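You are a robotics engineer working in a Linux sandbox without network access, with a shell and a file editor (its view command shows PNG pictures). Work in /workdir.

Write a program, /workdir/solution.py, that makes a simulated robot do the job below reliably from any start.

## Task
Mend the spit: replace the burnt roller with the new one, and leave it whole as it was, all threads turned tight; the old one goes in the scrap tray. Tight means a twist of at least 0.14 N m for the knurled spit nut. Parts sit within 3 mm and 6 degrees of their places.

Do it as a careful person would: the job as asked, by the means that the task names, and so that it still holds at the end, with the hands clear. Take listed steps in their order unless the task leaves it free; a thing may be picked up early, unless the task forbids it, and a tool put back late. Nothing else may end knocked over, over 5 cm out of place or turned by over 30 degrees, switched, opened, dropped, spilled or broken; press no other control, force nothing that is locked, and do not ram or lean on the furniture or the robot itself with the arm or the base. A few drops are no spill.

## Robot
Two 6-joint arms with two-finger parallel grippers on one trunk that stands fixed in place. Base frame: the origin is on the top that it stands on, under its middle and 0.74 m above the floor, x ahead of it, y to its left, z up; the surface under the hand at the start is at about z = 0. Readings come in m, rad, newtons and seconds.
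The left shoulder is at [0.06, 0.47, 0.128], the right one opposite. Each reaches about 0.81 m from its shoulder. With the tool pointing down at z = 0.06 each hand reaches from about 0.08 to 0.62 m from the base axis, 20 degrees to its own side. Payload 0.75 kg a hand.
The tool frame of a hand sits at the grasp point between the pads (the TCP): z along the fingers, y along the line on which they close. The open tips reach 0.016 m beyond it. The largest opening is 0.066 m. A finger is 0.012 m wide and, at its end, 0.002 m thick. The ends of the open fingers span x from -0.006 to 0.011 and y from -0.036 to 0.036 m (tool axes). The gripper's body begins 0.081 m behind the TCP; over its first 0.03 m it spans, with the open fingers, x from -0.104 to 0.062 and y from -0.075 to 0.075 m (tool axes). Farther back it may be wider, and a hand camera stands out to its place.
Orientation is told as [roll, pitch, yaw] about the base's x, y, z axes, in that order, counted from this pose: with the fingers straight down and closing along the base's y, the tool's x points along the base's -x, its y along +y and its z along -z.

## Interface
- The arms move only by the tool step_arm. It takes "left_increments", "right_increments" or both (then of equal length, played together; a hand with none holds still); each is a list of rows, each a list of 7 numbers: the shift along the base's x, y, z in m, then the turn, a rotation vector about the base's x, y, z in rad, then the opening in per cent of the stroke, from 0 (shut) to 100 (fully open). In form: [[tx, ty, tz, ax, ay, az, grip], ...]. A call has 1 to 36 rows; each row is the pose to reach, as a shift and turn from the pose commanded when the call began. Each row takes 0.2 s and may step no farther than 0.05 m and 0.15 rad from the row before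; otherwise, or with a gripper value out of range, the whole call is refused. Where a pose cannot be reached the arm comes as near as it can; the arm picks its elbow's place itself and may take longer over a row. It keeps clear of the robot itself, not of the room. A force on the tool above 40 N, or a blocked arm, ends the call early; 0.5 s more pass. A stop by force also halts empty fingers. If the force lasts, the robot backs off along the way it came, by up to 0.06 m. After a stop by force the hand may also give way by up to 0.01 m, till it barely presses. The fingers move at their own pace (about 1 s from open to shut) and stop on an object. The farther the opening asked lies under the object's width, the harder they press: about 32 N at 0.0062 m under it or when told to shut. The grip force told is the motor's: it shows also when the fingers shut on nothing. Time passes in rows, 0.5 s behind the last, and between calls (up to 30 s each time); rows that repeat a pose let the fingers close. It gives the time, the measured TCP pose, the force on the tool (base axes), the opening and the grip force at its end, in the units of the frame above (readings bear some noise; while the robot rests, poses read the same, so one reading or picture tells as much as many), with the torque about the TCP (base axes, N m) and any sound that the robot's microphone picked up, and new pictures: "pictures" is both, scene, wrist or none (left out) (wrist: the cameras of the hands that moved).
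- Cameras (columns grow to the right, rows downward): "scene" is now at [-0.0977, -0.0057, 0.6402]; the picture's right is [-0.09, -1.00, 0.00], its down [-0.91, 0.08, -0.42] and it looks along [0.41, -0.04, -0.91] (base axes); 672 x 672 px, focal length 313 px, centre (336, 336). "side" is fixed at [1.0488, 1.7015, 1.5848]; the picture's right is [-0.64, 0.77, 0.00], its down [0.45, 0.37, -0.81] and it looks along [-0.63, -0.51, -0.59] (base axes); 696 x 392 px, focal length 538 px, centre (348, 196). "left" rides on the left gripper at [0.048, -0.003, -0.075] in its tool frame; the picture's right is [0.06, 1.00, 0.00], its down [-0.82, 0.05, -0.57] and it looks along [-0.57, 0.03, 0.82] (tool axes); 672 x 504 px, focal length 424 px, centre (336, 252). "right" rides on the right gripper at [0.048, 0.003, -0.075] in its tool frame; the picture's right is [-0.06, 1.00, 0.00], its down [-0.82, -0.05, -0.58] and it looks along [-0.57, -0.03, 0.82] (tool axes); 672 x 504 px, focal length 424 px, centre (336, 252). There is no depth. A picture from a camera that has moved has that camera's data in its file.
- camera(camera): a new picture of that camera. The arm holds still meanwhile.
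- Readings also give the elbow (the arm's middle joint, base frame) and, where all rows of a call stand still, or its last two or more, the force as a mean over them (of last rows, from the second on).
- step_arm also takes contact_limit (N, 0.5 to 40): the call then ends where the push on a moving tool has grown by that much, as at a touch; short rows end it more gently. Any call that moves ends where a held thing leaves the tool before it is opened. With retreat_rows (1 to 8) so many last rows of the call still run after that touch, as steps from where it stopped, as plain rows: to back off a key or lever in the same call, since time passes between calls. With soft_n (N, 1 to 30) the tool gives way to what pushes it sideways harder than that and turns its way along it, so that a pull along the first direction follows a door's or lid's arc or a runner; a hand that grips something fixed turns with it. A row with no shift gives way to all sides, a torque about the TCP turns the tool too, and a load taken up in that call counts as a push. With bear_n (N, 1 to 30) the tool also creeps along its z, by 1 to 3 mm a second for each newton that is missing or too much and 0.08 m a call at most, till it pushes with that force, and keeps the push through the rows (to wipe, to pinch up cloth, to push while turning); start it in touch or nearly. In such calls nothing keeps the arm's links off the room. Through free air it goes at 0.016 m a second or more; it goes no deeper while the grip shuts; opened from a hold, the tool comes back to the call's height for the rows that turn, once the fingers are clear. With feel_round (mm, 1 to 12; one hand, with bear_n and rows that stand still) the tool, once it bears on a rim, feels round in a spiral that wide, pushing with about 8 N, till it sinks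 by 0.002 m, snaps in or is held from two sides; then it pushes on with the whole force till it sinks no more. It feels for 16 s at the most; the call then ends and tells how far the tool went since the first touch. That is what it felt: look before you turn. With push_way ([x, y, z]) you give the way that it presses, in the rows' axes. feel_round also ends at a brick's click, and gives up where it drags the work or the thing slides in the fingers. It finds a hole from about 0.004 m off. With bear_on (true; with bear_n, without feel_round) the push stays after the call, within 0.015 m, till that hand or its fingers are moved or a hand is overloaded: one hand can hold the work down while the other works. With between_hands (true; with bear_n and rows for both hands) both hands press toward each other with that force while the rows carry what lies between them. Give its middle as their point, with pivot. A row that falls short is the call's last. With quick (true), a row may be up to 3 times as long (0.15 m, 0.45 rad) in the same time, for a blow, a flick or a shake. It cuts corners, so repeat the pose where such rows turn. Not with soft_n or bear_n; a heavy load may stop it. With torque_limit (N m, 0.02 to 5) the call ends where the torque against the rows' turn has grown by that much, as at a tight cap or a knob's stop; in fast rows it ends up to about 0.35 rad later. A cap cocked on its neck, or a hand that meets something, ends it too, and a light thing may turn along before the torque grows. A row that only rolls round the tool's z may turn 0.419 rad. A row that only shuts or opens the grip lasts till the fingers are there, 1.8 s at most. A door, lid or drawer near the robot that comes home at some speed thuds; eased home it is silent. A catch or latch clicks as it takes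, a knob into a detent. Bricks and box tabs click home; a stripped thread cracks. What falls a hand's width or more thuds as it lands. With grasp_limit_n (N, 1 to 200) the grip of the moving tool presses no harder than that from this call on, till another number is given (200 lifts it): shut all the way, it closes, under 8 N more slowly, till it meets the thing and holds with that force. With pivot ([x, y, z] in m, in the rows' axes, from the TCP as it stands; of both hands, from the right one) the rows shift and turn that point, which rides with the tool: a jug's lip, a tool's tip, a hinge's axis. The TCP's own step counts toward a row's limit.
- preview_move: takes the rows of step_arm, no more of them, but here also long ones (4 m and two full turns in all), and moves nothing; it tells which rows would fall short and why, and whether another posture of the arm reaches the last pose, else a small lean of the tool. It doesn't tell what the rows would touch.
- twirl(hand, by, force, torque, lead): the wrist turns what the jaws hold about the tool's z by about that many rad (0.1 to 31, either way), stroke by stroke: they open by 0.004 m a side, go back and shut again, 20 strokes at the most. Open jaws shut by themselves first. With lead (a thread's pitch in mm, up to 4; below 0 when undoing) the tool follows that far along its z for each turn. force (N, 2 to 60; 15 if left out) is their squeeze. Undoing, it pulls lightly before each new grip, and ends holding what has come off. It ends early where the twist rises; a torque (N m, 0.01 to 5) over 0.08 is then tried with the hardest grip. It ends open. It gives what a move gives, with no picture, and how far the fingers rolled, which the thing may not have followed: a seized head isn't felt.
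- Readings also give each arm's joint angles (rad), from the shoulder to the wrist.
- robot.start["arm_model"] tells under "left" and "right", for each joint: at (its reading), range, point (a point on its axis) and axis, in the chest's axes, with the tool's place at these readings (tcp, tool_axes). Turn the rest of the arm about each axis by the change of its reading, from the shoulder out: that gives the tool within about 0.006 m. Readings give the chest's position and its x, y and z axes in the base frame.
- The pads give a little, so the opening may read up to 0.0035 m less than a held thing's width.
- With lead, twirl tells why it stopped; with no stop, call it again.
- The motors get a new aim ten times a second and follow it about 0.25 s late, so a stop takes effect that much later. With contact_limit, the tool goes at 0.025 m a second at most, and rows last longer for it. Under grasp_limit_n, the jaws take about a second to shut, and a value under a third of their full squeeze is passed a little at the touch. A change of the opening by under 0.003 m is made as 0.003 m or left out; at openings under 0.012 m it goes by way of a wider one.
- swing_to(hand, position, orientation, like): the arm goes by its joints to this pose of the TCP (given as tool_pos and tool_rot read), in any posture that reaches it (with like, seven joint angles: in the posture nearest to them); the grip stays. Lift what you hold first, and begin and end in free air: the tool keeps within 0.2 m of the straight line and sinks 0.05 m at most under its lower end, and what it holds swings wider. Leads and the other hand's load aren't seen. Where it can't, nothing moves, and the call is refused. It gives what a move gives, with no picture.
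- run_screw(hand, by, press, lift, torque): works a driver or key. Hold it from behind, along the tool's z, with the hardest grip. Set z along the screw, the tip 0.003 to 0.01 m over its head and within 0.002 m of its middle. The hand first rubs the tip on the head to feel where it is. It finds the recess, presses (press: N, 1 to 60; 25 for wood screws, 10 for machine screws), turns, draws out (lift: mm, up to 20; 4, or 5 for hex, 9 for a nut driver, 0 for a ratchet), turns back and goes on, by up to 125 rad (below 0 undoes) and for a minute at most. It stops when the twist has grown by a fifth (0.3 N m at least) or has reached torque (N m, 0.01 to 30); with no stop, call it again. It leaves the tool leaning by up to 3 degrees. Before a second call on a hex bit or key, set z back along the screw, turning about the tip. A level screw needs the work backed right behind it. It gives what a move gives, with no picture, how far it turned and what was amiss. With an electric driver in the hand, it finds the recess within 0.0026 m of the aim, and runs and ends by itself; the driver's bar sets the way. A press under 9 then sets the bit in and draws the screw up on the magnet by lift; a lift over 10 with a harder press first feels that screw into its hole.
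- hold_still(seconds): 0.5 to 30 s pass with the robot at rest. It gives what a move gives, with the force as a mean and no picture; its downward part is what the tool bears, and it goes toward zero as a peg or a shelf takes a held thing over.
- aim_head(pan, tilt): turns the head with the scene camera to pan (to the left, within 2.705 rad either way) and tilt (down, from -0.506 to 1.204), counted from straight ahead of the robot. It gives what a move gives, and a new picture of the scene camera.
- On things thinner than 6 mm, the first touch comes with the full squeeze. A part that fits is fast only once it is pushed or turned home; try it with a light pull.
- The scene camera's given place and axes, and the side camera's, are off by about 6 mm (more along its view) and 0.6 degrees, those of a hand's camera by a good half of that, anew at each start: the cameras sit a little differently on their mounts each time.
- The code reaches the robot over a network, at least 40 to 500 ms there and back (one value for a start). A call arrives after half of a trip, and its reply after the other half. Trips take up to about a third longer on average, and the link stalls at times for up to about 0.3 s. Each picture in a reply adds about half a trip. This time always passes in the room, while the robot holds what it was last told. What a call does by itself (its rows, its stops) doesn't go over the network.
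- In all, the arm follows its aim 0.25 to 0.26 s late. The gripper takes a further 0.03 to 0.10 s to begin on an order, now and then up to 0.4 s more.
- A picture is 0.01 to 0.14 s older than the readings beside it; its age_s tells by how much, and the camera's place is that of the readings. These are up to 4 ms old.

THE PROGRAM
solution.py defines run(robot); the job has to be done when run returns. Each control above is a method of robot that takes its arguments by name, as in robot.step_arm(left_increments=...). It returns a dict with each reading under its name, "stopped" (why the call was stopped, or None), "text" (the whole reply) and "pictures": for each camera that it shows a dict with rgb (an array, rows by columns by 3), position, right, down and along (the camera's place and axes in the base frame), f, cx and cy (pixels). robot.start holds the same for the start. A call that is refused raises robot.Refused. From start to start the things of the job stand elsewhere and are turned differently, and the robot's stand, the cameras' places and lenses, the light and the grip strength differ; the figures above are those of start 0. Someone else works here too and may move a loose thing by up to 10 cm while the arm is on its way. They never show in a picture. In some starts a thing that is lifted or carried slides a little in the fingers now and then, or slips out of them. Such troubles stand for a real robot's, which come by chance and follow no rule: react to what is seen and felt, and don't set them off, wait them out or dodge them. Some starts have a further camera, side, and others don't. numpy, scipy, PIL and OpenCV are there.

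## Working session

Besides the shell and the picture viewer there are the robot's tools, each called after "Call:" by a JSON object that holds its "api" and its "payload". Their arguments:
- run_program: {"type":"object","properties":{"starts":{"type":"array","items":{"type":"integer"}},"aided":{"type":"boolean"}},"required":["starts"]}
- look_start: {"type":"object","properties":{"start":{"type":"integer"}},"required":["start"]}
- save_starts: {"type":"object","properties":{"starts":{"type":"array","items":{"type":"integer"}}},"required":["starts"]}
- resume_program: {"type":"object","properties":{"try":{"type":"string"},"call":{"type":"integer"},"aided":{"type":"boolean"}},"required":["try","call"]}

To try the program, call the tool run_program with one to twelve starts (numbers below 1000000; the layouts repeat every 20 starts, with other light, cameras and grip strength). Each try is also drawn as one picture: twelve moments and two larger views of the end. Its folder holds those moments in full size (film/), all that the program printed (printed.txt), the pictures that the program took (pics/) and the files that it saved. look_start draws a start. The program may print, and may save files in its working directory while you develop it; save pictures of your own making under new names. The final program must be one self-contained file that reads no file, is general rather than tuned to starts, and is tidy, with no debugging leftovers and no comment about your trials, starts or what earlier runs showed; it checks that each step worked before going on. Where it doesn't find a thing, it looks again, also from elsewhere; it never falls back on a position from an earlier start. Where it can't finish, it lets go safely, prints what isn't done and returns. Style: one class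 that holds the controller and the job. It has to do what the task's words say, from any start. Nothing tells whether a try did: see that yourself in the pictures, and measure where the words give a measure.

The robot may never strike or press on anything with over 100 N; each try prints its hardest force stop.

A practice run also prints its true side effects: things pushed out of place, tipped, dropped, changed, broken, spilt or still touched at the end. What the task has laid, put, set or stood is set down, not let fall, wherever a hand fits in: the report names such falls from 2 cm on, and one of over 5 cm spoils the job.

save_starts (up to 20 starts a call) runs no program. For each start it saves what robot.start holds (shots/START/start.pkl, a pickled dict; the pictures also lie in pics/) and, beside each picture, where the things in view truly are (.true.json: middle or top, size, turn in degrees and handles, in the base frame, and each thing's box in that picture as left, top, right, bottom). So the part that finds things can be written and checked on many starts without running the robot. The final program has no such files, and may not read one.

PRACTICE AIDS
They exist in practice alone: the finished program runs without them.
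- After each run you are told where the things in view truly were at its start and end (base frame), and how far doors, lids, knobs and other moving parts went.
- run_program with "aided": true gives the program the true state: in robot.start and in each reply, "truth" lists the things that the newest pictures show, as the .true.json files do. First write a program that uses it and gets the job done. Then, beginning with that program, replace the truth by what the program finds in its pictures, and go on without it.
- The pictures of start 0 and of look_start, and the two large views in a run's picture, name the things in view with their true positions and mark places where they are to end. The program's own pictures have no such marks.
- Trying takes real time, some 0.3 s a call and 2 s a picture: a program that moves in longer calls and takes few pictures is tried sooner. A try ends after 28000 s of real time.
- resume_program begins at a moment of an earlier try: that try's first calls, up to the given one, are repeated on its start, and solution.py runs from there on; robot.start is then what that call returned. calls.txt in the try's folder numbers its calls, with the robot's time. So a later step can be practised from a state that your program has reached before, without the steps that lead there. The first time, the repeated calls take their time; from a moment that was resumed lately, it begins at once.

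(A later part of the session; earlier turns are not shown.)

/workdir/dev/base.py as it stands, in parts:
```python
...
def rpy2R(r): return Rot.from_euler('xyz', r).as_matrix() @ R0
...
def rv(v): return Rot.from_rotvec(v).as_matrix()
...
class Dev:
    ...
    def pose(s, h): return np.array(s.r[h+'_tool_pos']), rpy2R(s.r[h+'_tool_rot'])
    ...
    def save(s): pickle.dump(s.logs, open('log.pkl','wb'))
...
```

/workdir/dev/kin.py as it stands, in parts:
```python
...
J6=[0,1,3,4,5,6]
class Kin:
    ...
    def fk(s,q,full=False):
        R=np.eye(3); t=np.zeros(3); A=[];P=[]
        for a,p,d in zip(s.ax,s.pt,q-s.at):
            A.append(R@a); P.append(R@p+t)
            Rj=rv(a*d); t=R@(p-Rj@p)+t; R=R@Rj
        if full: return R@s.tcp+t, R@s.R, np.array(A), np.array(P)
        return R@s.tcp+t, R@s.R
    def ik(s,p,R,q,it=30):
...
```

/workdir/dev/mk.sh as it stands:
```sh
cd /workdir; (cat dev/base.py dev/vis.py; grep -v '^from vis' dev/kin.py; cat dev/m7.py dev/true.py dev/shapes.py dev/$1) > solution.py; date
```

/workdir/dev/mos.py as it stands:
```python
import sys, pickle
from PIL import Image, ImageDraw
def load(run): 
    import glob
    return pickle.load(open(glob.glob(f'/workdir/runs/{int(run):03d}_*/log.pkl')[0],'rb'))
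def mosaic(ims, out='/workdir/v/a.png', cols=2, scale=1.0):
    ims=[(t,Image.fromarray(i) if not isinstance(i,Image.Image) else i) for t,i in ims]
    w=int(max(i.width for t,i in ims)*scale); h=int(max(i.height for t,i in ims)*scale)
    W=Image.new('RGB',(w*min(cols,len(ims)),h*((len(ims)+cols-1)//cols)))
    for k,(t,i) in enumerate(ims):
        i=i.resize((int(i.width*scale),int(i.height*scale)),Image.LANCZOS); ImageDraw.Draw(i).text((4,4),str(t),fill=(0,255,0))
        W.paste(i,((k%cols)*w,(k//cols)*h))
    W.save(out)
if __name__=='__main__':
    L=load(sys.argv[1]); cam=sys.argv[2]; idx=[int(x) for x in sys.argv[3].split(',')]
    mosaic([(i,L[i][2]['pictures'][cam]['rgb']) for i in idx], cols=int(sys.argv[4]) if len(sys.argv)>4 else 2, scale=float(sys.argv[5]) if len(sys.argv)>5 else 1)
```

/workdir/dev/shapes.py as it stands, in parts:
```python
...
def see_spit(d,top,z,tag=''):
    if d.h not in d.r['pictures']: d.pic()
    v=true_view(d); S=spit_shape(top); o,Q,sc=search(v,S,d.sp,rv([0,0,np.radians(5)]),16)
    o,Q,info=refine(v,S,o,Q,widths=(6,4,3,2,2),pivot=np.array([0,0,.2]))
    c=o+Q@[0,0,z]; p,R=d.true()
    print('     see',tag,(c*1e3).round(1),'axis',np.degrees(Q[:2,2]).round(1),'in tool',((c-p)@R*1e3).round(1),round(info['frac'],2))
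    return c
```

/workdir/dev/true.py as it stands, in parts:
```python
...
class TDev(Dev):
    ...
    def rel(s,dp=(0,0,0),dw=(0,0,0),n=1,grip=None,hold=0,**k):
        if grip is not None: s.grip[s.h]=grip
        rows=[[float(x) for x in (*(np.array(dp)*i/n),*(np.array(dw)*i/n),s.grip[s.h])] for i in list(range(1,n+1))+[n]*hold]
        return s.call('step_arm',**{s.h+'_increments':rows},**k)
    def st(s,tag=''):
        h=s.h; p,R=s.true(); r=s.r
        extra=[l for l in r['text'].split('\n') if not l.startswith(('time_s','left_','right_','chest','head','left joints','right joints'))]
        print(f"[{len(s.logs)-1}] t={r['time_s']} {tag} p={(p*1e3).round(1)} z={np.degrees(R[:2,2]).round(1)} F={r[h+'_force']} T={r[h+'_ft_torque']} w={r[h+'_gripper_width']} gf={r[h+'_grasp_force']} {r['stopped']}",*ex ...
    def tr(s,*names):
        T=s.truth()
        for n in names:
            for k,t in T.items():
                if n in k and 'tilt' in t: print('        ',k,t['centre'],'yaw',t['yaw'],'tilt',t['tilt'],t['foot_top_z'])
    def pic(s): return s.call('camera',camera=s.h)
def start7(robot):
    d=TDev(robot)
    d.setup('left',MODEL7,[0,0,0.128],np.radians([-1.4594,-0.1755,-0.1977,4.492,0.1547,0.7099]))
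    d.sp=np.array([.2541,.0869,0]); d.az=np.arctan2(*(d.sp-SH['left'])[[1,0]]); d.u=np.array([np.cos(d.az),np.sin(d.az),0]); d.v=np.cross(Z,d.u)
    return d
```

```bash
cd /workdir; cat runs/010_start7/calls.txt | tail -15; python3 - <<'E'
import sys; sys.path.insert(0,'dev')
from mos import *
L=load(10)
for i in (7,9,11): print(i,L[i][2]['text'],'\n')
E
python3 dev/mos.py 10 left 5,6,8,10 2 1
```

```text
44 50.7 s step_arm
45 51.5 s step_arm
46 52.3 s step_arm
47 52.4 s camera
48 53.4 s step_arm
49 54.5 s step_arm
50 55.3 s step_arm
51 56.5 s step_arm
52 58.3 s step_arm
53 126.7 s twirl
54 126.8 s camera
55 156.3 s twirl
56 156.3 s camera
57 159.1 s twirl
58 159.1 s camera
7 time_s: 126.7
left_tool_pos: [0.2637, 0.0872, 0.2106]
left_tool_rot: [-0.07, -0.005, 1.946]
left_force: [2.7, -6.1, 3.3]
left_mean force: [2.82, -6.03, 4.59]
left_ft_torque: [0.21, 0.04, 0.02]
left_gripper_width: 0.066
left_grasp_force: 0.1
left_joint angles: [1.114, 0.255, 0.0, 1.295, -0.07, 1.592, 3.058]
left_elbow: [0.119, 0.35, 0.4029]
right_tool_pos: [0.2999, -0.4704, 0.3259]
right_tool_rot: [0.002, 0.01, 0.001]
right_force: [0.2, 1.1, 0.9]
right_mean force: [-0.02, -0.13, 0.04]
right_ft_torque: [-0.03, 0.0, 0.01]
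right_gripper_width: 0.066
right_grasp_force: 0.0
right_joint angles: [-0.003, -0.335, 0.0, 1.585, 0.002, 1.904, -0.005]
right_elbow: [0.0181, -0.4701, 0.431]
chest position: [0.0, 0.0, 0.128]
chest axes: [[1.0, 0.0, 0.0], [0.0, 1.0, 0.0], [0.0, 0.0, 1.0]]
head pan, tilt: [0.377, 1.061]
fingers rolled: -2.653
strokes: 4 

9 time_s: 156.3
left_tool_pos: [0.2631, 0.0886, 0.2457]
left_tool_rot: [-0.036, -0.061, 1.187]
left_force: [-3.2, 6.9, -7.3]
left_ft_torque: [-0.16, -0.13, -0.07]
left_gripper_width: 0.066
left_grasp_force: 0.2
left_joint angles: [1.114, 0.271, 0.0, 1.154, -0.072, 1.73, 2.286]
left_elbow: [0.1213, 0.3468, 0.4009]
right_tool_pos: [0.3, -0.4704, 0.3259]
right_tool_rot: [0.002, 0.01, 0.001]
right_force: [0.3, 0.5, 0.4]
right_ft_torque: [0.03, 0.0, 0.03]
right_gripper_width: 0.066
right_grasp_force: 0.1
right_joint angles: [-0.003, -0.335, 0.0, 1.585, 0.002, 1.904, -0.005]
right_elbow: [0.0181, -0.4701, 0.431]
chest position: [0.0, 0.0, 0.128]
chest axes: [[1.0, 0.0, 0.0], [0.0, 1.0, 0.0], [0.0, 0.0, 1.0]]
head pan, tilt: [0.377, 1.061]
stopped: the force on the tool changed by as much as was asked; the commanded pose is now the measured one
fingers rolled: 0.0
strokes: 0 

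11 time_s: 159.1
left_tool_pos: [0.2634, 0.0887, 0.2462]
left_tool_rot: [-0.038, -0.059, 1.187]
left_force: [-0.1, -1.2, -1.1]
left_mean force: [-0.41, -0.99, -0.81]
left_ft_torque: [0.18, 0.01, 0.01]
left_gripper_width: 0.0
left_grasp_force: 25.4
left_joint angles: [1.112, 0.271, 0.0, 1.154, -0.07, 1.73, 2.286]
left_elbow: [0.1213, 0.3468, 0.4009]
right_tool_pos: [0.3, -0.4704, 0.3259]
right_tool_rot: [0.002, 0.01, 0.001]
right_force: [0.8, 0.6, 0.3]
right_mean force: [0.03, 0.1, 0.01]
right_ft_torque: [-0.01, 0.0, 0.01]
right_gripper_width: 0.066
right_grasp_force: 0.0
right_joint angles: [-0.003, -0.335, 0.0, 1.585, 0.002, 1.904, -0.005]
right_elbow: [0.0181, -0.4701, 0.431]
chest position: [0.0, 0.0, 0.128]
chest axes: [[1.0, 0.0, 0.0], [0.0, 1.0, 0.0], [0.0, 0.0, 1.0]]
head pan, tilt: [0.377, 1.061]
fingers rolled: 0.0
strokes: 0
stopped: the jaws are shut, and hold nothing 
```

View /workdir/v/a.png

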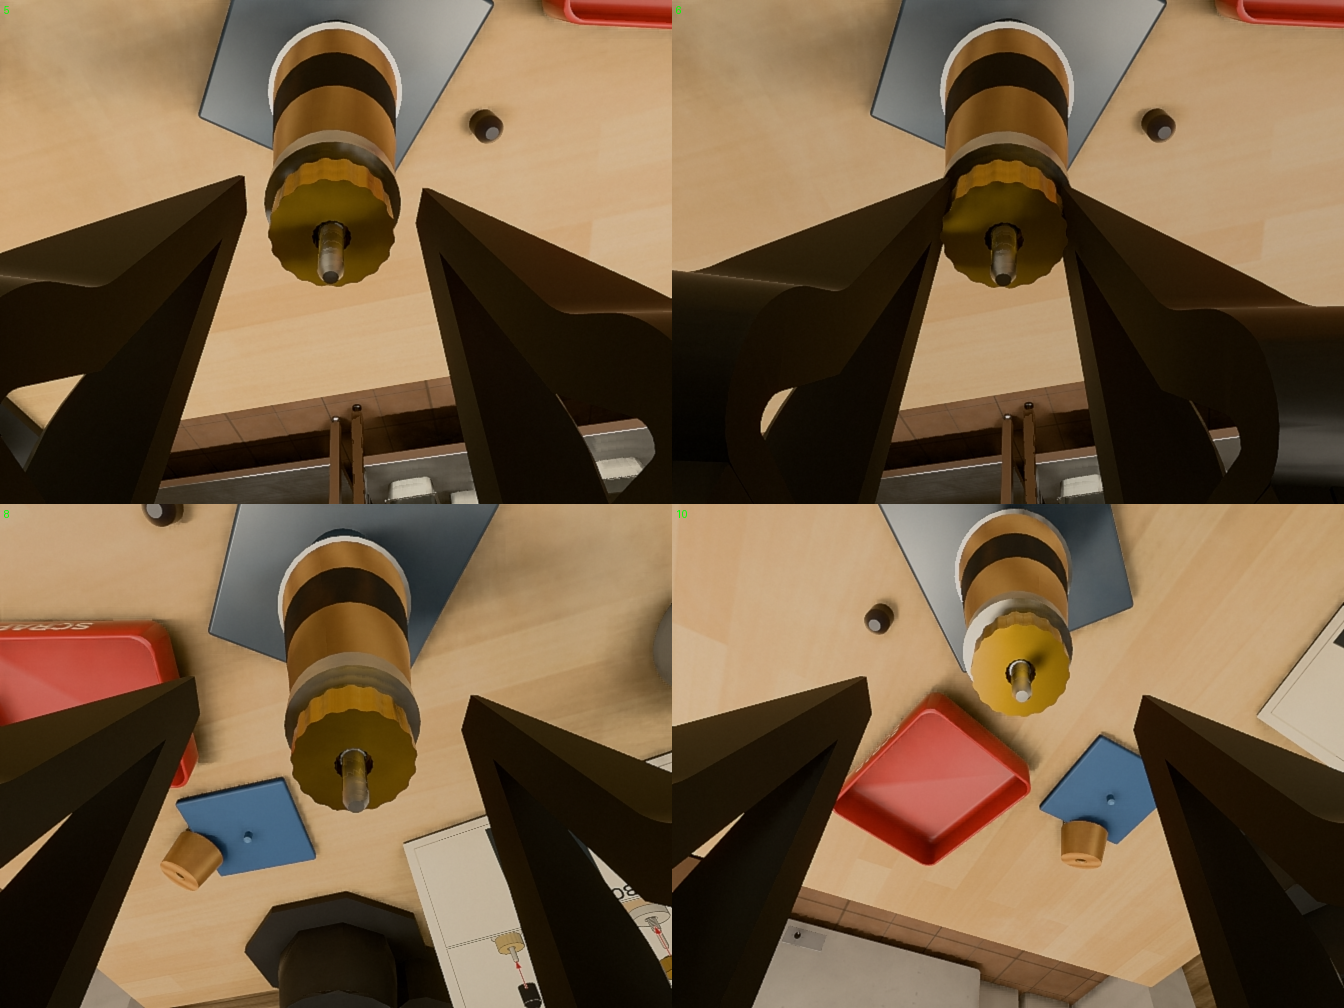

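```bash
cd /workdir; cat runs/008_start7/printed.txt | cut -c1-260; cat dev/e7.py
```

```text
[3] t=55.2  p=[253.5  86.2 227.7] z=[-0.4  1. ] F=[4.3, -11.5, 5.3] T=[0.15, 0.01, 0.02] w=0.0426 gf=0.1 None
[4] t=56.4 at nut p=[254.4  88.8 214.5] z=[-0.2  0.3] F=[4.6, -12.6, 3.0] T=[0.25, 0.04, 0.03] w=0.0426 gf=0.2 None
[5] t=58.6 gripped p=[254.3  89.7 214.6] z=[-0.4  0.1] F=[1.3, -3.9, 0.0] T=[-0.14, -0.11, 0.01] w=0.0268 gf=18.1 None
         knurled spit nut [0.255, 0.091, 0.205] yaw 5.0 tilt 1 [0.198, 0.212]
         spit spindle [0.254, 0.09, 0.121] yaw 5.0 tilt 1 [0.016, 0.227]
         spit stand [0.253, 0.089, 0.03] yaw 5.0 tilt 0 [0.0, 0.06]
[6] t=60.3 turn p=[252.1  92.4 217.5] z=[-0.7  1.1] F=[-5.4, 9.9, -13.2] T=[-0.22, -0.06, -0.17] w=0.026 gf=18.4 None
         knurled spit nut [0.255, 0.092, 0.207] yaw 6.0 tilt 1 [0.199, 0.214]
         spit spindle [0.254, 0.09, 0.123] yaw 6.0 tilt 1 [0.017, 0.229]
         spit stand [0.253, 0.089, 0.03] yaw 5.0 tilt 0 [0.0, 0.06]
[7] t=62.0 turn p=[250.2  92.5 220.4] z=[-1.2  1.9] F=[-5.6, 8.0, -10.1] T=[-0.03, -0.03, -0.07] w=0.0226 gf=18.8 None
         knurled spit nut [0.258, 0.091, 0.208] yaw 5.0 tilt 2 [0.2, 0.215]
         spit spindle [0.255, 0.09, 0.124] yaw 5.0 tilt 2 [0.018, 0.231]
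         spit stand [0.253, 0.089, 0.03] yaw 5.0 tilt 0 [0.0, 0.06]
[8] t=63.7 turn p=[245.6  90.6 222.9] z=[-2.6  2.3] F=[-7.8, 7.2, -5.2] T=[0.08, 0.07, -0.08] w=0.0154 gf=19.4 None
         knurled spit nut [0.258, 0.091, 0.208] yaw 5.0 tilt 2 [0.2, 0.215]
         spit spindle [0.255, 0.09, 0.124] yaw 5.0 tilt 2 [0.018, 0.231]
         spit stand [0.253, 0.089, 0.03] yaw 5.0 tilt 0 [0.0, 0.06]
[9] t=65.4 turn p=[242.1  87.2 223.3] z=[-4.   2.5] F=[-3.6, 3.9, -4.8] T=[-0.16, -0.12, 0.1] w=0.0073 gf=19.1 stopped in row 3 (left hand): the held thing left the tool; the commanded pose is now the measured one stopped in row 3 (left hand): the held thing l
         knurled spit nut [0.257, 0.092, 0.208] yaw 5.0 tilt 2 [0.2, 0.216]
         spit spindle [0.255, 0.09, 0.124] yaw 5.0 tilt 2 [0.018, 0.231]
         spit stand [0.253, 0.089, 0.03] yaw 5.0 tilt 0 [0.0, 0.06]
[10] t=67.5 twirl p=[241.9  87.5 223.4] z=[-3.9  2.7] F=[-2.2, 3.5, -2.4] T=[-0.23, -0.05, 0.01] w=0.0 gf=25.9 the jaws are shut, and hold nothing fingers rolled: 0.0 strokes: 0 stopped: the jaws are shut, and hold nothing
         knurled spit nut [0.257, 0.089, 0.205] yaw 5.0 tilt 2 [0.197, 0.212]
         spit spindle [0.255, 0.089, 0.121] yaw 5.0 tilt 2 [0.015, 0.227]
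         spit stand [0.253, 0.089, 0.03] yaw 5.0 tilt 0 [0.0, 0.06]
def run(robot):
    d=start7(robot); sp=d.sp+[-.0005,.0015,0]; R=down(d.az); d.grip['left']=65
    try:
        d.tmv(sp+.275*Z,R); d.tmv(sp+.25*Z,R,step=.01); d.tmv(sp+.235*Z,R,step=.01); d.st(); d.tmv(sp+.2175*Z,R,step=.005,pictures='wrist'); d.st('at nut')
        d.rel(grip=0,grasp_limit_n=20,hold=3,pictures='wrist'); d.st('gripped'); d.tr('nut','spindle','stand')
        for i in range(4):
            d.rel(dw=[0,0,.3],n=3,pictures='wrist'); d.st('turn'); d.tr('nut','spindle','stand')
        r=d.call('twirl',hand='left',by=-6.0,force=25,lead=-1.5); d.st('twirl'); d.pic(); d.tr('nut','spindle','stand')
    finally:
        d.save()
```

```bash
cd /workdir; cat dev/t4.py | head -60; for r in 005 006 007 008 010; do echo == $r; wc -l runs/${r}_start7/calls.txt; done; python3 - <<'E'
import sys; sys.path.insert(0,'dev')
from mos import *
L=load(8)
for i,(n,k,r) in enumerate(L):
    print(i,n,r.get('time_s'),r.get('left_tool_pos'),r.get('left_tool_rot'),r.get('left_joint angles'),r.get('left_force'), [round(x,4) for x in k['left_increments'][-1]] if 'left_increments' in k else '')
E
```

```text
import sys; sys.path.insert(0,'/workdir/dev')
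from t1 import *; from kin import *
L=load(5); h='left'
K=Kin(L[0][2]['arm_model'][h],np.array(L[0][2]['chest position']))
r=L[0][2]; c=np.array(r[h+'_tool_pos']); C=rpy2R(r[h+'_tool_rot']); q0=np.array(r[h+'_joint angles'])[J6]
for i in range(1,27):
    n,k,r=L[i]; row=np.array(k[h+'_increments'][-1]); c=c+row[:3]; C=rv(row[3:6])@C
    q=np.array(r[h+'_joint angles'])[J6]; q=K.ik(np.array(r[h+'_tool_pos']),rpy2R(r[h+'_tool_rot']),q); qc=K.ik(c,C,q)
    p1,R1,A,P=K.fk(q,True); J=np.r_[np.cross(A,p1-P).T,A.T]; tau=J.T@np.r_[r[h+'_force'],r[h+'_ft_torque']]
    print(i,'dq',((q-q0)*1e3).round().astype(int),'lag',((qc-q)*1e3).round(1),'tau',tau.round(2)); q0=q
== 005
32 runs/005_start7/calls.txt
== 006
37 runs/006_start7/calls.txt
== 007
88 runs/007_start7/calls.txt
== 008
57 runs/008_start7/calls.txt
== 010
58 runs/010_start7/calls.txt
0 start 52.3 [0.2539, 0.0939, 0.2899] [0.07, -0.014, -1.119] [1.127, 0.253, 0.0, 1.028, -0.072, 1.847, -0.012] [-5.1, 12.6, -8.6] 
1 step_arm 53.1 [0.2567, 0.0895, 0.2788] [0.077, -0.012, -1.12] [1.129, 0.264, 0.0, 1.052, -0.079, 1.815, -0.01] [1.7, -1.9, 5.9] [0.0038, -0.0042, -0.0166, 0.0189, 0.0024, -0.0017, 65.0]
2 step_arm 54.5 [0.2576, 0.0876, 0.2424] [0.079, 0.016, -1.128] [1.129, 0.264, 0.0, 1.175, -0.079, 1.719, -0.01] [2.7, -5.8, 5.2] [0.0012, 0.0005, -0.0305, 0.015, 0.0066, -0.008, 65.0]
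3 step_arm 55.2 [0.2578, 0.0879, 0.226] [0.079, 0.024, -1.136] [1.129, 0.264, 0.0, 1.23, -0.079, 1.672, -0.016] [4.3, -11.5, 5.3] [0.0004, 0.0025, -0.0091, -0.0108, -0.004, -0.0041, 65.0]
4 step_arm 56.4 [0.2588, 0.0906, 0.2128] [0.077, 0.012, -1.136] [1.124, 0.244, 0.0, 1.302, -0.077, 1.607, -0.016] [4.6, -12.6, 3.0] [0.0002, 0.0023, -0.0102, -0.0178, -0.0075, -0.0009, 65.0]
5 step_arm 58.6 [0.2587, 0.0915, 0.2128] [0.073, 0.009, -1.136] [1.122, 0.239, 0.0, 1.311, -0.073, 1.6, -0.017] [1.3, -3.9, 0.0] [0.0, 0.0, 0.0, 0.0, 0.0, 0.0, 0.0]
6 step_arm 60.3 [0.2566, 0.0942, 0.2158] [0.081, 0.005, -0.85] [1.124, 0.241, 0.0, 1.299, -0.075, 1.63, 0.271] [-5.4, 9.9, -13.2] [0.0, 0.0, 0.0, 0.0, 0.0, 0.3, 0.0]
7 step_arm 62.0 [0.2547, 0.0943, 0.2186] [0.086, -0.005, -0.543] [1.127, 0.25, 0.0, 1.276, -0.073, 1.658, 0.578] [-5.6, 8.0, -10.1] [0.0, 0.0, 0.0, 0.0, 0.0, 0.3, 0.0]
8 step_arm 63.7 [0.25, 0.0924, 0.2208] [0.082, -0.003, -0.255] [1.131, 0.262, 0.0, 1.251, -0.056, 1.689, 0.871] [-7.8, 7.2, -5.2] [0.0, 0.0, 0.0, 0.0, 0.0, 0.3, 0.0]
9 step_arm 65.4 [0.2464, 0.0891, 0.2209] [0.082, -0.003, 0.037] [1.133, 0.278, 0.0, 1.227, -0.035, 1.712, 1.166] [-3.6, 3.9, -4.8] [0.0, 0.0, 0.0, 0.0, 0.0, 0.3, 0.0]
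10 twirl 67.5 [0.2462, 0.0894, 0.2211] [0.085, -0.005, 0.035] [1.134, 0.278, 0.0, 1.227, -0.037, 1.714, 1.164] [-2.2, 3.5, -2.4] 
11 camera None None None None None 
```

```bash
cd /workdir; cat > dev/t7.py <<'E'
import sys; sys.path.insert(0,'/workdir/dev')
from base import *; from mos import load; from kin import *
import re
def chain(*parts):
    out=[]
    for run,upto in parts:
        L=load(run)
        out+= L if not out else L[1:]
        if upto: out=out[:upto+1]
    return out
def show(L,h,i0=0):
    K=Kin(L[0][2]['arm_model'][h],np.array(L[0][2]['chest position']))
    r=L[0][2]; c=np.array(r[h+'_tool_pos']); C=rpy2R(r[h+'_tool_rot']); q0=np.array(r[h+'_joint angles'])[J6]
    for i in range(1,len(L)):
        n,k,r=L[i]
        if h+'_tool_pos' not in r: continue
        p=np.array(r[h+'_tool_pos']); R=rpy2R(r[h+'_tool_rot'])
        row=np.zeros(7)
        if h+'_increments' in k: row=np.array(k[h+'_increments'][-1]); c=c+row[:3]; C=rv(row[3:6])@C
        note=[l[:70] for l in r['text'].split('\n') if 'commanded' in l or 'reach' in l]
        if note: c,C=p,R
        q=np.array(r[h+'_joint angles'])[J6]; q=K.ik(p,R,q); qc=K.ik(c,C,q)
        p1,R1,A,P=K.fk(q,True); J=np.r_[np.cross(A,p1-P).T,A.T]; tau=J.T@np.r_[r[h+'_force'],r[h+'_ft_torque']]
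        if i>=i0: print(i,r['time_s'],'row',(row[:3]*1e3).round().astype(int),'c-p',((c-p)*1e3).round(1),'dq',((q-q0)*1e3).round().astype(int),'lag',((qc-q)*1e3).round().astype(int),'tau',(-tau).round(1),*note)
        q0=q
if __name__=='__main__':
    print([len(load(r)) for r in (5,6,7,8)])
    show(chain((5,None),),'left')
E
python3 dev/t7.py; for r in 006 007 008; do head -3 runs/${r}_start7/printed.txt | cut -c1-100; done; python3 - <<'E'
import sys; sys.path.insert(0,'dev')
from mos import *
for r in (5,6,7,8): 
    L=load(r); print(r,L[0][2]['time_s'],[x[2].get('time_s') for x in L])
E
```

```text
[33, 38, 52, 12]
1 2.8 row [ -82 -114  -41] c-p [ 0.6 -2.4 -3.1] dq [ 469   43   92    8 -153 -618] lag [ 8 10  0 -9 -1 -5] tau [ 0.3  1.2  0.9  0.2 -0.3 -0. ]
2 4.2 row [ 27 -54 -30] c-p [ 1.2 -3.1  1.2] dq [  2 179 -89   0 -76  -1] lag [  6   9 -16  -9   2  -4] tau [ 0.3 -0.9 -3.2  0.2 -2.  -0. ]
3 5.4 row [ 18 -36 -20] c-p [ 1.6 -3.7  1.5] dq [   1  130 -101    0  -26   -1] lag [  5  11 -21  -9   3  -4] tau [ 0.1 -1.2 -3.5  0.1 -2.3 -0. ]
4 6.4 row [  9 -18 -10] c-p [ 1.5 -4.   1.8] dq [  0  69 -62   0  -7   0] lag [  5  13 -25  -9   5  -4] tau [ 0.3 -1.2 -3.7  0.2 -2.6  0. ]
5 8.6 row [0 0 0] c-p [ 1.7 -2.1  1.6] dq [  8   5  -8 -11   1 798] lag [ -2   8 -17   2   4  -2] tau [ 0.1 -1.3 -3.2  0.1 -2.1 -0. ]
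6 10.8 row [0 0 0] c-p [ 1.2 -2.1  2.1] dq [  2   0   1  -7  -2 764] lag [ -5   8 -18   9   6   5] tau [ 0.2 -0.7 -1.7  0.  -1.1  0. ]
7 13.2 row [0 0 0] c-p [ 1.3 -1.6  2.2] dq [  4  11 -16  -7  16 937] lag [ -8  -4  -2  16 -11  -3] tau [ 0.  -0.7 -3.1  0.  -2.1  0. ]
8 18.2 row [0 0 0] c-p [1.3 1.2 4.4] dq [   -7     2     5    22   -13 -2498] lag [-1 -5 -7 -7  4 -4] tau [-0.1  0.2  1.1 -0.   0.8 -0. ]
9 20.4 row [0 0 0] c-p [ 1.4 -0.4  4.2] dq [  -4   -1    0    5    7 -798] lag [  3  -5  -7 -13  -3  -6] tau [ 0.2 -1.4 -2.9  0.1 -1.5 -0. ]
10 22.6 row [0 0 0] c-p [ 2.  -1.6  2.2] dq [   0    0   -7   -1   12 -772] lag [  3  -5   0 -12 -16  -4] tau [ 0.1 -1.8 -4.   0.1 -2.2 -0. ]
11 25.1 row [0 0 0] c-p [ 0.7 -1.2  1.6] dq [   3   11  -19  -11   15 -924] lag [  0 -17  19  -1 -32 -10] tau [-0.2  0.1 -0.8 -0.1 -0.9 -0. ]
12 30.1 row [0 0 0] c-p [-1.1  1.3  8.6] dq [  -4    0   24    6  -31 2484] lag [  4 -16  -6  -7   1   6] tau [0.5 0.  1.  0.2 0.9 0.1]
13 31.1 row [13  7  0] c-p [0.8 2.  8.5] dq [-30   0   0  -1   1 -28] lag [ -1 -15  -7  -6   1  -1] tau [-0.2  0.3  1.4 -0.1  1.  -0. ]
14 32.1 row [-13  -7   0] c-p [-1.3  1.6  8.6] dq [30 -2  3  1 -5 28] lag [  4 -15  -8  -7   6   6] tau [0.1 0.7 2.9 0.1 1.9 0. ]
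15 33.1 row [-13  -7   0] c-p [-1.6  1.5  8.4] dq [34  1 -2  1  1 36] lag [  5 -15  -7  -8   5   5] tau [-0.   0.4  2.6  0.1  1.8  0. ]
16 34.1 row [13  7  0] c-p [0.6 2.9 8.6] dq [-29   0   1   0   0 -27] lag [ -1 -16  -6  -7   5  -4] tau [-0.4  0.9  2.6 -0.1  1.5 -0.1]
17 35.1 row [  9 -18   0] c-p [ 2.2 -1.7  3. ] dq [  -1   56 -103    0   30   -1] lag [  0  15 -34  -7  19  -2] tau [-0.2 -1.6 -3.9 -0.  -2.5 -0. ]
18 36.1 row [-9 18  0] c-p [-0.4  3.4 13. ] dq [  0 -48 107   0 -33   0] lag [  1 -23 -11  -7   8  -2] tau [-0.5  1.   4.  -0.2  2.7 -0. ]
19 37.3 row [  0   0 -35] c-p [ 0.1  2.6 13.1] dq [  -1  -21  149    2 -128    0] lag [  1 -24  -9  -9   7  -1] tau [-0.2  0.8  3.7 -0.1  2.4  0. ]
20 38.3 row [  0   0 -25] c-p [ 0.6  1.4 11.9] dq [  0  -7  89   0 -82  -1] lag [  1 -22  -8  -9   4  -1] tau [-0.4  0.8  3.7 -0.2  2.3 -0. ]
21 39.8 row [ 0  0 60] c-p [ 1.4 -0.5  4.6] dq [   0    2 -229    0  208   -1] lag [  2   3 -20  -9  10   1] tau [-0.2 -1.  -3.2 -0.1 -2.  -0. ]
22 41.1 row [-32  62   0] c-p [-0.2  3.4  8. ] dq [   1 -234  325    0  -77    2] lag [  1 -22  -1  -9   1  -1] tau [-0.1  0.3  3.2 -0.   2.  -0. ]
23 42.4 row [  0   0 -50] c-p [0.4 0.4 7.6] dq [  -2  -15  184    0 -169   -4] lag [  4 -16  -7  -9   1   3] tau [-0.4  0.3  2.8 -0.2  1.6 -0. ]
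24 44.2 row [  0   0 -20] c-p [ 1.  -0.4  5.8] dq [   2 -301  455    0 -656   -3] lag [  2 -11  -3  -9  -4   6] tau [-0.3  0.   2.6 -0.1  1.5 -0. ]
25 45.9 row [  9 -18 -20] c-p [ 1.5 -0.2  4.9] dq [   1  -65  299   27 -636  -30] lag [  1  -9  -1 -36  -9  37] tau [ 0.  -0.2  1.9 -0.   0.7 -0. ]
26 47.1 row [ -9  18 -40] c-p [ 1.4 -1.4  1.9] dq [  -2   -2  147   47 -152  -46] lag [  3   1  -2 -85 -11  84] tau [0.2 0.3 2.5 0.  0.9 0. ]
27 48.2 row [ -9  18 -60] c-p [0. 0. 0.] dq [  6  10  58  44 -85 -44] lag [0 0 0 0 0 0] tau [ 0.1  1.6  2.  -0.   0.6 -0. ] left hand out of reach, approached as far as the arm can: row 2 (row 2
28 50.0 row [-14  27 120] c-p [ 0.8 -2.1  5.2] dq [  -5   13 -665 -117 1257  122] lag [  4   4 -19  -6  10   4] tau [-0.  -0.6 -3.  -0.  -1.4  0. ]
29 52.2 row [ 28 192   0] c-p [-1.8  2.3  3.2] dq [-606 -198  114   -2  387   41] lag [ -3 -14  -2  -3   7   0] tau [-0.2 -0.1  2.1 -0.3  1.6 -0. ]
30 53.6 row [ 18  -9 -80] c-p [ 1.7 -0.  -0.6] dq [  -5   60  214    0 -288   -2] lag [-1  9 -5 -3  0 -3] tau [-0.1  0.6  1.  -0.2 -0.1 -0. ]
31 54.8 row [ 18  -9 -40] c-p [ 0.9  0.  -0.3] dq [  -5  115   51    0 -166   -6] lag [ 1  7 -4 -3  3  0] tau [-0.1  0.9  1.7 -0.1  0.2 -0. ]
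32 58.5 row [0 0 0] c-p [ 1.4 -1.   2.2] dq [  14   10    1  -21    2 1587] lag [-6 -1 -7  8  2 -6] tau [-0.  -0.1 -0.9  0.  -0.5  0. ]
[1] t=2.7 look p=[251.9 200.8 303.6] z=[-0.3 -0.4] F=[0.4, 0.9, 3.8] T=[0.15, 0.14, 0.01] w=0.066 gf
[2] t=3.5 grip 100 p=[252.1 199.6 302.7] z=[-0.4 -0.5] F=[1.8, -2.4, 5.2] T=[0.23, 0.08, 0.05] w=0.0
[3] t=4.7 grip 70 p=[252.2 199.5 302.2] z=[-0.3 -0.6] F=[1.1, -2.2, 5.1] T=[0.2, 0.08, 0.01] w=0.046
[2] t=40.6 over park p=[361.2 100.9  65.3] z=[ 0.1 -0.3] F=[1.5, -2.0, 2.9] T=[0.13, 0.12, 0.05] w=0
[3] t=43.9 touch p=[358.7 103.2  17.7] z=[-0.4  0.3] F=[-6.4, 7.2, -0.8] T=[-0.14, -0.16, -0.02] w=0
         spit end cap [0.359, 0.105, 0.012] yaw 1.0 tilt 3 [0.0, 0.024]
[3] t=55.2  p=[253.5  86.2 227.7] z=[-0.4  1. ] F=[4.3, -11.5, 5.3] T=[0.15, 0.01, 0.02] w=0.0426 gf
[4] t=56.4 at nut p=[254.4  88.8 214.5] z=[-0.2  0.3] F=[4.6, -12.6, 3.0] T=[0.25, 0.04, 0.03] w=0.0
[5] t=58.6 gripped p=[254.3  89.7 214.6] z=[-0.4  0.1] F=[1.3, -3.9, 0.0] T=[-0.14, -0.11, 0.01] w=0
5 0.0 [0.0, 2.8, 4.2, 5.4, 6.4, 8.6, 10.8, 13.2, 18.2, 20.4, 22.6, 25.1, 30.1, 31.1, 32.1, 33.1, 34.1, 35.1, 36.1, 37.3, 38.3, 39.8, 41.1, 42.4, 44.2, 45.9, 47.1, 48.2, 50.0, 52.2, 53.6, 54.8, 58.5]
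6 0.0 [0.0, 2.7, 3.5, 4.7, 5.7, 6.7, 7.7, 8.9, 10.3, 11.1, 11.8, 12.6, 13.4, 14.1, 14.9, 15.7, 16.4, 17.8, 18.6, 19.3, 20.1, 20.8, 21.6, 22.4, 23.1, 23.9, None, 26.6, 27.6, 28.6, 29.6, 30.7, 31.7, 32.7, 33.8, 34.8, 35.8, 36.8]
7 36.8 [36.8, 38.4, 40.6, 43.9, 45.7, 46.9, 49.1, 50.7, 51.5, 52.3, 53.1, 53.9, 54.6, 55.4, 56.1, 56.9, 57.7, 58.4, 59.2, 60.0, 60.8, 61.6, 62.3, 63.1, 63.9, 64.6, 65.4, 66.1, 66.9, 67.7, 68.4, 69.2, 70.0, 70.7, 71.5, 72.2, 73.0, 74.0, 74.7, 75.5, 76.2, 78.8, 81.4, 86.9, 90.3, 93.6, 97.0, 100.4, 103.7, 107.1, 110.5, 113.8]
8 52.3 [52.3, 53.1, 54.5, 55.2, 56.4, 58.6, 60.3, 62.0, 63.7, 65.4, 67.5, None]
```

```bash
cd /workdir; python3 - <<'E'
import sys; sys.path.insert(0,'dev')
from t7 import *
show(chain((6,37),(7,46),(8,None)),'left',8)
E
```

```text
8 10.3 row [   0 -115  -22] c-p [ 1.4 -3.9  2.3] dq [ 152  337 -354  -10   27  146] lag [  6  18 -34 -11  14   1] tau [ 0.3 -1.4 -3.5 -0.  -2.1  0. ]
9 11.1 row [ 0 -3 -1] c-p [ 1.2 -2.9  1.5] dq [  3  16 -22   0   6   3] lag [  6   7 -15 -12  -1   3] tau [ 0.3 -1.3 -4.  -0.1 -2.6  0.1]
10 11.8 row [ 0  1 -1] c-p [0.  0.6 2.9] dq [  3   1   7  -5 -16   2] lag [ 3 -5 -2 -8  0  3] tau [0.4 1.6 2.6 0.2 1.2 0. ]
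11 12.6 row [-1  4  1] c-p [-0.   2.4  8.7] dq [ 1 -1 17 -2 -1  1] lag [ -1 -16  -5  -2   3   1] tau [-0.4  0.6  3.1 -0.   2.2 -0. ]
12 13.4 row [0 2 6] c-p [-0.2  3.9 14.4] dq [-6 -2  3 11 -3 -3] lag [  0 -24 -13  -7   8   2] tau [ 0.4 -0.2  1.9  0.3  1.8 -0. ]
13 14.1 row [0 2 6] c-p [-0.2  3.  15.6] dq [ 0 -8 -3 -4  7  1] lag [  1 -24 -18  -8   7   2] tau [-0.2 -0.4  1.2 -0.1  1.2  0.1]
14 14.9 row [ 0 -1  1] c-p [-0.2  2.3 16.5] dq [ 0  0 -1  0  1  2] lag [  2 -24 -20  -9   4  -1] tau [ 0.3 -2.2 -1.6  0.1 -0.1 -0. ]
15 15.7 row [ 0 -1  1] c-p [-1.1  2.1 14. ] dq [ -1   0 -11  -2   2  -1] lag [  4 -25 -11  -8  -1  -2] tau [ 0.4 -2.  -1.2  0.1  0.1  0. ]
16 16.4 row [-1  0 -2] c-p [-2.4  2.8 11.3] dq [ 0  0 -1  0 -4 -1] lag [  5 -26  -1  -7  -1  -2] tau [ 0.1  0.2  2.9  0.2  2.3 -0.1]
17 17.8 row [ -1   1 -33] c-p [-2.5  2.7 11.6] dq [   1  -23  146    2 -112    2] lag [  6 -30   5  -7  -4  -2] tau [-0.4  0.8  3.7  0.   2.4 -0. ]
18 18.6 row [  0   0 -13] c-p [-1.9  1.9 11.1] dq [  1 -12  59   0 -51  -1] lag [  6 -26   0  -8  -1  -2] tau [ 0.2  0.5  3.4  0.3  2.4 -0. ]
19 19.3 row [ 1 -1  0] c-p [-1.1  1.1 10.8] dq [ 0  0  1  0 -1 -3] lag [  6 -20  -7  -9   3   0] tau [-0.4 -0.9  0.6 -0.1  1.1 -0. ]
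20 20.1 row [ 1 -1  0] c-p [-0.4  0.1 10.4] dq [-1  0  0  2  0 -1] lag [  6 -14 -14 -13   7   4] tau [ 0.  -1.5 -1.3 -0.  -0.1 -0. ]
21 20.8 row [ 1 -1  0] c-p [ 0.5 -0.6  9.5] dq [ 3  0 -2 -5  1  0] lag [  5  -8 -20 -11   9   7] tau [ 0.5 -1.2 -1.7  0.1 -0.6  0.1]
22 21.6 row [ 1 -1 -1] c-p [ 1.  -1.1  5.3] dq [  0   1 -13   0  10   2] lag [  3  -3 -13  -9   2   8] tau [ 0.1 -1.1 -3.  -0.  -1.7  0. ]
23 22.4 row [ 1 -1 -4] c-p [ 1.1 -0.3  1. ] dq [  0  -2   2   0 -10   2] lag [ 1  3 -8 -7  4  8] tau [0.1 1.2 1.9 0.2 0.7 0. ]
24 23.1 row [ 0  1 -4] c-p [ 1.9  0.7 -2.4] dq [-1  1  1  5  1  5] lag [  0   8  -3 -10   6   2] tau [-0.4  1.   0.9 -0.1  0.3  0. ]
25 23.9 row [ 1  1 -3] c-p [ 2.3  0.5 -2.8] dq [-2  3  5  0  1 -2] lag [  1  10  -4 -13   6  -1] tau [-0.4  1.4  1.3 -0.2  0.3 -0. ]
27 26.6 row [0 0 0] c-p [ 1.9 -0.7 -1. ] dq [-1  3  2 -3  4  1] lag [  1   7  -6 -10   2  -2] tau [ 0.   2.1  1.6  0.1  0.  -0. ]
28 27.6 row [0 0 4] c-p [ 2.4 -1.9  2.8] dq [ 0  1 -2  0  9 -2] lag [  1   7 -19 -10   7  -1] tau [-0.1 -2.1 -4.  -0.2 -1.9 -0. ]
29 28.6 row [0 0 4] c-p [ 2.8 -2.5  5.2] dq [  1   4 -11  -1  15   1] lag [  1   5 -24  -9   6  -4] tau [ 0.1 -3.  -5.  -0.2 -2.2 -0.1]
30 29.6 row [0 0 4] c-p [ 2.7 -2.   5.2] dq [  0   2 -16   0  12  -2] lag [  0   5 -24  -9   8  -3] tau [ 0.3 -2.8 -5.  -0.1 -2.4 -0.1]
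31 30.7 row [0 0 4] c-p [ 2.7 -2.2  5.6] dq [  0   2 -15   0  15  -1] lag [  1   5 -25  -9   7  -3] tau [ 0.2 -2.7 -4.8 -0.1 -2.3 -0. ]
32 31.7 row [0 0 4] c-p [ 2.2 -1.2  5.8] dq [  0   6 -22   0  16  -1] lag [  1   1 -20  -9   6  -3] tau [ 0.1 -3.  -5.4 -0.2 -2.6 -0. ]
33 32.7 row [0 0 4] c-p [ 2.3 -2.   5.2] dq [ -1   0 -15   0  15  -2] lag [  1   4 -23  -9   6  -3] tau [-0.2 -2.9 -4.9 -0.3 -2.3 -0. ]
34 33.8 row [0 0 4] c-p [ 2.4 -1.9  5.7] dq [  0   2 -15   0  13  -1] lag [  1   4 -25  -9   8  -3] tau [ 0.1 -3.2 -5.2 -0.2 -2.3 -0. ]
35 34.8 row [0 0 4] c-p [ 2.1 -1.1  5.1] dq [  0   8 -28   0  21  -1] lag [  1  -1 -16  -9   1  -4] tau [ 0.6 -2.9 -5.1 -0.  -2.5 -0. ]
36 35.8 row [ 0  0 20] c-p [ 2.  -0.8  5. ] dq [  0  16 -93   0  72  -6] lag [  1   3 -21 -11   7  -5] tau [ 0.  -3.  -5.1 -0.2 -2.6 -0. ]
37 36.8 row [-21  43   4] c-p [-1.5  4.1  8.3] dq [   0 -173  242   -1  -77    3] lag [  3 -29  10  -7  -6   3] tau [0.  0.6 3.1 0.1 1.9 0. ]
38 38.4 row [122 -28   3] c-p [ 2.4 -0.9  2.2] dq [-213  358 -572   11  176 -195] lag [  0  15 -33  -8  14  -9] tau [-0.6 -2.  -4.  -0.3 -3.2 -0.1]
39 40.6 row [   4   -4 -226] c-p [ 1.2 -1.9 -3.1] dq [  -3   11  735   -5 -730  -19] lag [ 4 11 -8 -9 -2  6] tau [-0.   1.4  1.4  0.   0.3 -0. ]
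40 43.9 row [  0   0 -60] c-p [0. 0. 0.] dq [   1   63   65    0 -114    6] lag [0 0 0 0 0 0] tau [-0.2 -1.2 -3.2 -0.1 -1.7  0. ] stopped in row 14 (left hand): the force on the tool changed by as muc
41 45.7 row [0 0 0] c-p [-0.2 -1.1 -0.3] dq [ 0  0 -1 -3  5  1] lag [ 0  0  1  3 -5 -1] tau [ 0.3 -1.  -2.4 -0.  -1.2  0. ]
42 46.9 row [ 0  0 50] c-p [ 0.2 -2.8 14. ] dq [  0 -36 -67   1 133  -6] lag [  1 -32   4   6  -7  -5] tau [ 0.4 -2.6 -1.9  0.1 -0.1  0. ]
43 49.1 row [  2  -7 226] c-p [-3.6  2.8 -5. ] dq [   5   77 -982   -4  815    2] lag [  1 -46 102   7 -44   3] tau [ 0.4 -1.6 -2.9  0.  -2.9 -0. ]
44 50.7 row [-121   20  -19] c-p [-6.   7.5  3.3] dq [ 212 -398  735    1 -267  215] lag [  1 -43  47   9 -17   4] tau [0.2 0.1 3.2 0.3 2.4 0. ]
45 51.5 row [ 10 -23   8] c-p [-2.7  0.6 -5.4] dq [   0   54 -134    1   41    4] lag [  0 -11  34  11 -20   4] tau [ 0.5 -1.5 -3.7  0.1 -2.2  0. ]
46 52.3 row [-3  0  3] c-p [-4.3  1.7 -5.6] dq [  0   5 -18   7  11   1] lag [  4 -20  48   8 -27   7] tau [ 0.7 -0.8 -3.6  0.2 -2.6  0. ]
47 53.1 row [  4  -4 -17] c-p [ -3.4   1.7 -11.1] dq [  1  10  24  -7 -32   1] lag [  2 -10  52   9 -26   4] tau [0.3 1.9 1.8 0.2 0.3 0. ]
48 54.5 row [  1   0 -31] c-p [-3.1  4.1 -5.3] dq [  1   2 121   0 -95   0] lag [ -2 -18  44  10 -21  -1] tau [-0.1  1.3  2.4  0.1  1.1  0. ]
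49 55.2 row [ 0  2 -9] c-p [-3.   6.3  2. ] dq [ -1  -2  58   0 -48  -5] lag [ -5 -36  45  11 -23  -1] tau [-0.6  0.9  3.6 -0.1  2.3 -0. ]
50 56.4 row [  0   2 -10] c-p [-3.8  5.9  5. ] dq [ -6 -19  71   2 -64  -1] lag [ -3 -40  40  10 -22   0] tau [-0.7 -0.1  3.2 -0.1  2.4 -0. ]
51 58.6 row [0 0 0] c-p [-3.7  5.   5. ] dq [-3 -5  7  4 -5 -2] lag [  0 -35  33   6 -16   2] tau [-0.3 -0.2  1.  -0.1  1.  -0. ]
52 60.3 row [0 0 0] c-p [-1.6  2.3  2. ] dq [  3   2 -12  -3  29 288] lag [ -3 -22  24   9 -19  13] tau [-0.3 -4.4 -5.8 -0.4 -1.9  0.2]
53 62.0 row [0 0 0] c-p [ 0.3  2.2 -0.8] dq [  3   9 -22   2  29 309] lag [ -9 -17  26  13 -23   1] tau [-0.6 -3.4 -4.7 -0.5 -1.8  0.1]
54 63.7 row [0 0 0] c-p [ 5.   4.1 -3. ] dq [  3  12 -26  20  31 291] lag [-17 -17  34   4 -32   5] tau [-1.7 -1.4 -3.4 -0.9 -2.   0.1]
55 65.4 row [0 0 0] c-p [0. 0. 0.] dq [  2  15 -23  20  21 295] lag [0 0 0 0 0 0] tau [-0.5 -1.4 -2.1 -0.3 -0.7 -0.1] stopped in row 3 (left hand): the held thing left the tool; the comman
56 67.5 row [0 0 0] c-p [ 0.2 -0.3 -0.2] dq [ 2  0 -1 -3  3 -1] lag [-2  0  1  3 -3  1] tau [-0.2 -0.4 -1.2 -0.2 -0.6 -0. ]
```

```bash
cd /workdir; cat > dev/e9.py <<'E'
def roll(d,a,rise=0.0,step=.3,**k):
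    p,R=d.pose(d.h); n=int(np.ceil(abs(a)/step))
    return d.rel(dp=-R[:,2]*rise,dw=-R[:,2]*a,n=n,**k)
def run(robot):
    d=start7(robot); d.grip['left']=0
    try:
        d.pic(); d.tr('nut','spindle','disc')
        for a in (.15,.15,.3,1.0,1.2):
            roll(d,a,step=.14,pictures='wrist'); d.st('roll'); d.tr('nut','spindle','disc')
        for i in range(4):
            d.rel(grip=62,hold=1); roll(d,-5.6,step=.4,pictures='wrist'); d.st('back'); see_spit(d,4,.2145)
            d.rel(grip=0,hold=2,grasp_limit_n=20); d.st('grip')
            roll(d,2.8,step=.4,pictures='wrist'); d.st('roll'); d.tr('nut','spindle','disc')
            roll(d,2.8,step=.4,pictures='wrist'); d.st('roll'); d.tr('nut','spindle','disc')
    finally:
        d.save()
E
sh dev/mk.sh e9.py
```

```text
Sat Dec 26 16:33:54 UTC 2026
```

Call:
{"api": "resume_program", "payload": {"try": "010_start7", "call": 52, "aided": true}}

```text
start 7: the program ran to its end; ended at 111 s after 26 calls; force stops 0; side effects: cone spit nut is still touched; picture: runs/011_start7/film.png
truly, at the start (base frame, m): spit stand middle [0.253, 0.089, 0.03], turned 5.0 degrees; spit spindle middle [0.253, 0.089, 0.121], turned 5.0 degrees; large roller middle [0.253, 0.089, 0.109], turned 5.0 degrees; new roller middle [0.263, 0.371, 0.024], turned -127.0 degrees; small roller middle [0.253, 0.089, 0.173], turned 5.0 degrees; end disc middle [0.253, 0.089, 0.193], turned 5.0 degrees; knurled spit nut middle [0.253, 0.089, 0.205], turned 5.0 degrees; spit end cap middle [0.253, 0.089, 0.225], turned 5.0 degrees; burnt roller middle [0.253, 0.089, 0.141], turned 5.0 degrees; cone spit scrap top [0.381, 0.257, 0.004], turned 28.0 degrees; roller board middle [0.225, 0.327, 0.01], turned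 42.0 degrees; scrap tray middle [0.381, 0.257, 0.018], turned 28.0 degrees
truly, at the end (base frame, m): spit stand middle [0.253, 0.089, 0.03], turned 5.0 degrees; spit spindle middle [0.255, 0.09, 0.121], turned 5.0 degrees; large roller middle [0.255, 0.09, 0.109], turned 4.0 degrees; new roller middle [0.263, 0.371, 0.024], turned -127.0 degrees; small roller middle [0.256, 0.091, 0.173], turned 4.0 degrees; end disc middle [0.257, 0.091, 0.193], turned -47.0 degrees; knurled spit nut middle [0.257, 0.092, 0.209], turned -154.0 degrees; spit end cap middle [0.359, 0.105, 0.012], turned 1.0 degrees; burnt roller middle [0.256, 0.09, 0.141], turned 4.0 degrees; cone spit scrap top [0.381, 0.257, 0.004], turned 28.0 degrees; scrap tray middle [0.381, 0.257, 0.018], turned 28.0 degrees; roller board middle [0.225, 0.327, 0.01], turned 42.0 degrees; cone spit leaflet middle [-0.113, 0.166, 0.133], turned 54.0 degrees
[252.7  87.1 224.4] z=[-0.2 11.9] F=[-3.1, 4.1, -1.7] T=[0.09, 0.3, -0.04] w=0.0261 gf=18.3 None
         knurled spit nut [0.251, 0.094, 0.208] yaw 78.0 tilt 2 [0.2, 0.215]
         spit spindle [0.252, 0.091, 0.121] yaw 5.0 tilt 2 [0.015, 0.227]
         end disc [0.251, 0.094, 0.193] yaw 5.0 tilt 2 [0.189, 0.198]
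[18] t=92.4 back p=[254.5  85.2 218.8] z=[-0.  12.9] F=[3.3, -9.6, 3.7] T=[0.04, -0.05, 0.01] w=0.0409 gf=0.0 None
     see  [254.3  87.1 214.6] axis [ 0.2 -0.2] in tool [-0.7 -0.6  4.5] 0.83
[19] t=94.2 grip p=[254.2  85.2 218.1] z=[-0.1 12.8] F=[2.1, -7.3, 2.4] T=[0.08, 0.07, 0.02] w=0.0271 gf=19.0 None
[20] t=96.9 roll p=[250.3  86.4 221.8] z=[-1.  15.1] F=[-6.9, 11.1, -8.4] T=[-0.21, 0.13, -0.09] w=0.0266 gf=20.6 None
         knurled spit nut [0.25, 0.092, 0.208] yaw -121.0 tilt 1 [0.201, 0.216]
         spit spindle [0.251, 0.09, 0.121] yaw 5.0 tilt 1 [0.015, 0.228]
         end disc [0.25, 0.091, 0.193] yaw 5.0 tilt 1 [0.189, 0.198]
[21] t=99.5 roll p=[253.4  86.4 223.8] z=[-1.8 16.5] F=[-3.7, 7.1, -6.0] T=[-0.23, 0.07, -0.12] w=0.026 gf=18.5 None
         knurled spit nut [0.252, 0.094, 0.209] yaw 41.0 tilt 2 [0.201, 0.216]
         spit spindle [0.252, 0.091, 0.121] yaw 5.0 tilt 2 [0.015, 0.227]
         end disc [0.252, 0.093, 0.193] yaw 5.0 tilt 2 [0.189, 0.198]
[23] t=104.2 back p=[258.4  85.7 219.3] z=[-0.9 17.4] F=[9.4, -19.0, 11.9] T=[0.03, 0.08, 0.18] w=0.0409 gf=0.1 None
     see  [251.3  88.6 216.4] axis [ 0.3 -1. ] in tool [-6.4  3.4  3.8] 0.39
[24] t=105.8 grip p=[255.5  85.8 219.3] z=[-1.4 17.5] F=[3.5, -8.1, 3.8] T=[-0.11, -0.1, 0.0] w=0.0276 gf=19.8 None
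[25] t=108.3 roll p=[252.6  87.8 224.6] z=[-1.9 18.8] F=[-7.0, 13.8, -4.5] T=[-0.29, 0.2, -0.11] w=0.0266 gf=18.2 None
         knurled spit nut [0.253, 0.09, 0.209] yaw -161.0 tilt 1 [0.202, 0.216]
         spit spindle [0.253, 0.09, 0.121] yaw 7.0 tilt 1 [0.016, 0.226]
         end disc [0.253, 0.091, 0.193] yaw -45.0 tilt 1 [0.189, 0.197]
[26] t=110.6 roll p=[240.4  79.8 223.3] z=[-2.5 19.1] F=[0.1, -7.0, 4.0] T=[0.12, 0.16, 0.02] w=0.0 gf=26.0 stopped in row 5 (left hand): the held thing left the tool; the commanded pose is now the measured one stopped in row 5 (left hand): the held thing left the tool; the commanded pose is now the measured one
         knurled spit nut [0.257, 0.092, 0.209] yaw -154.0 tilt 2 [0.202, 0.217]
         spit spindle [0.255, 0.09, 0.121] yaw 5.0 tilt 2 [0.015, 0.228]
         end disc [0.257, 0.091, 0.193] yaw -47.0 tilt 2 [0.189, 0.198]
```

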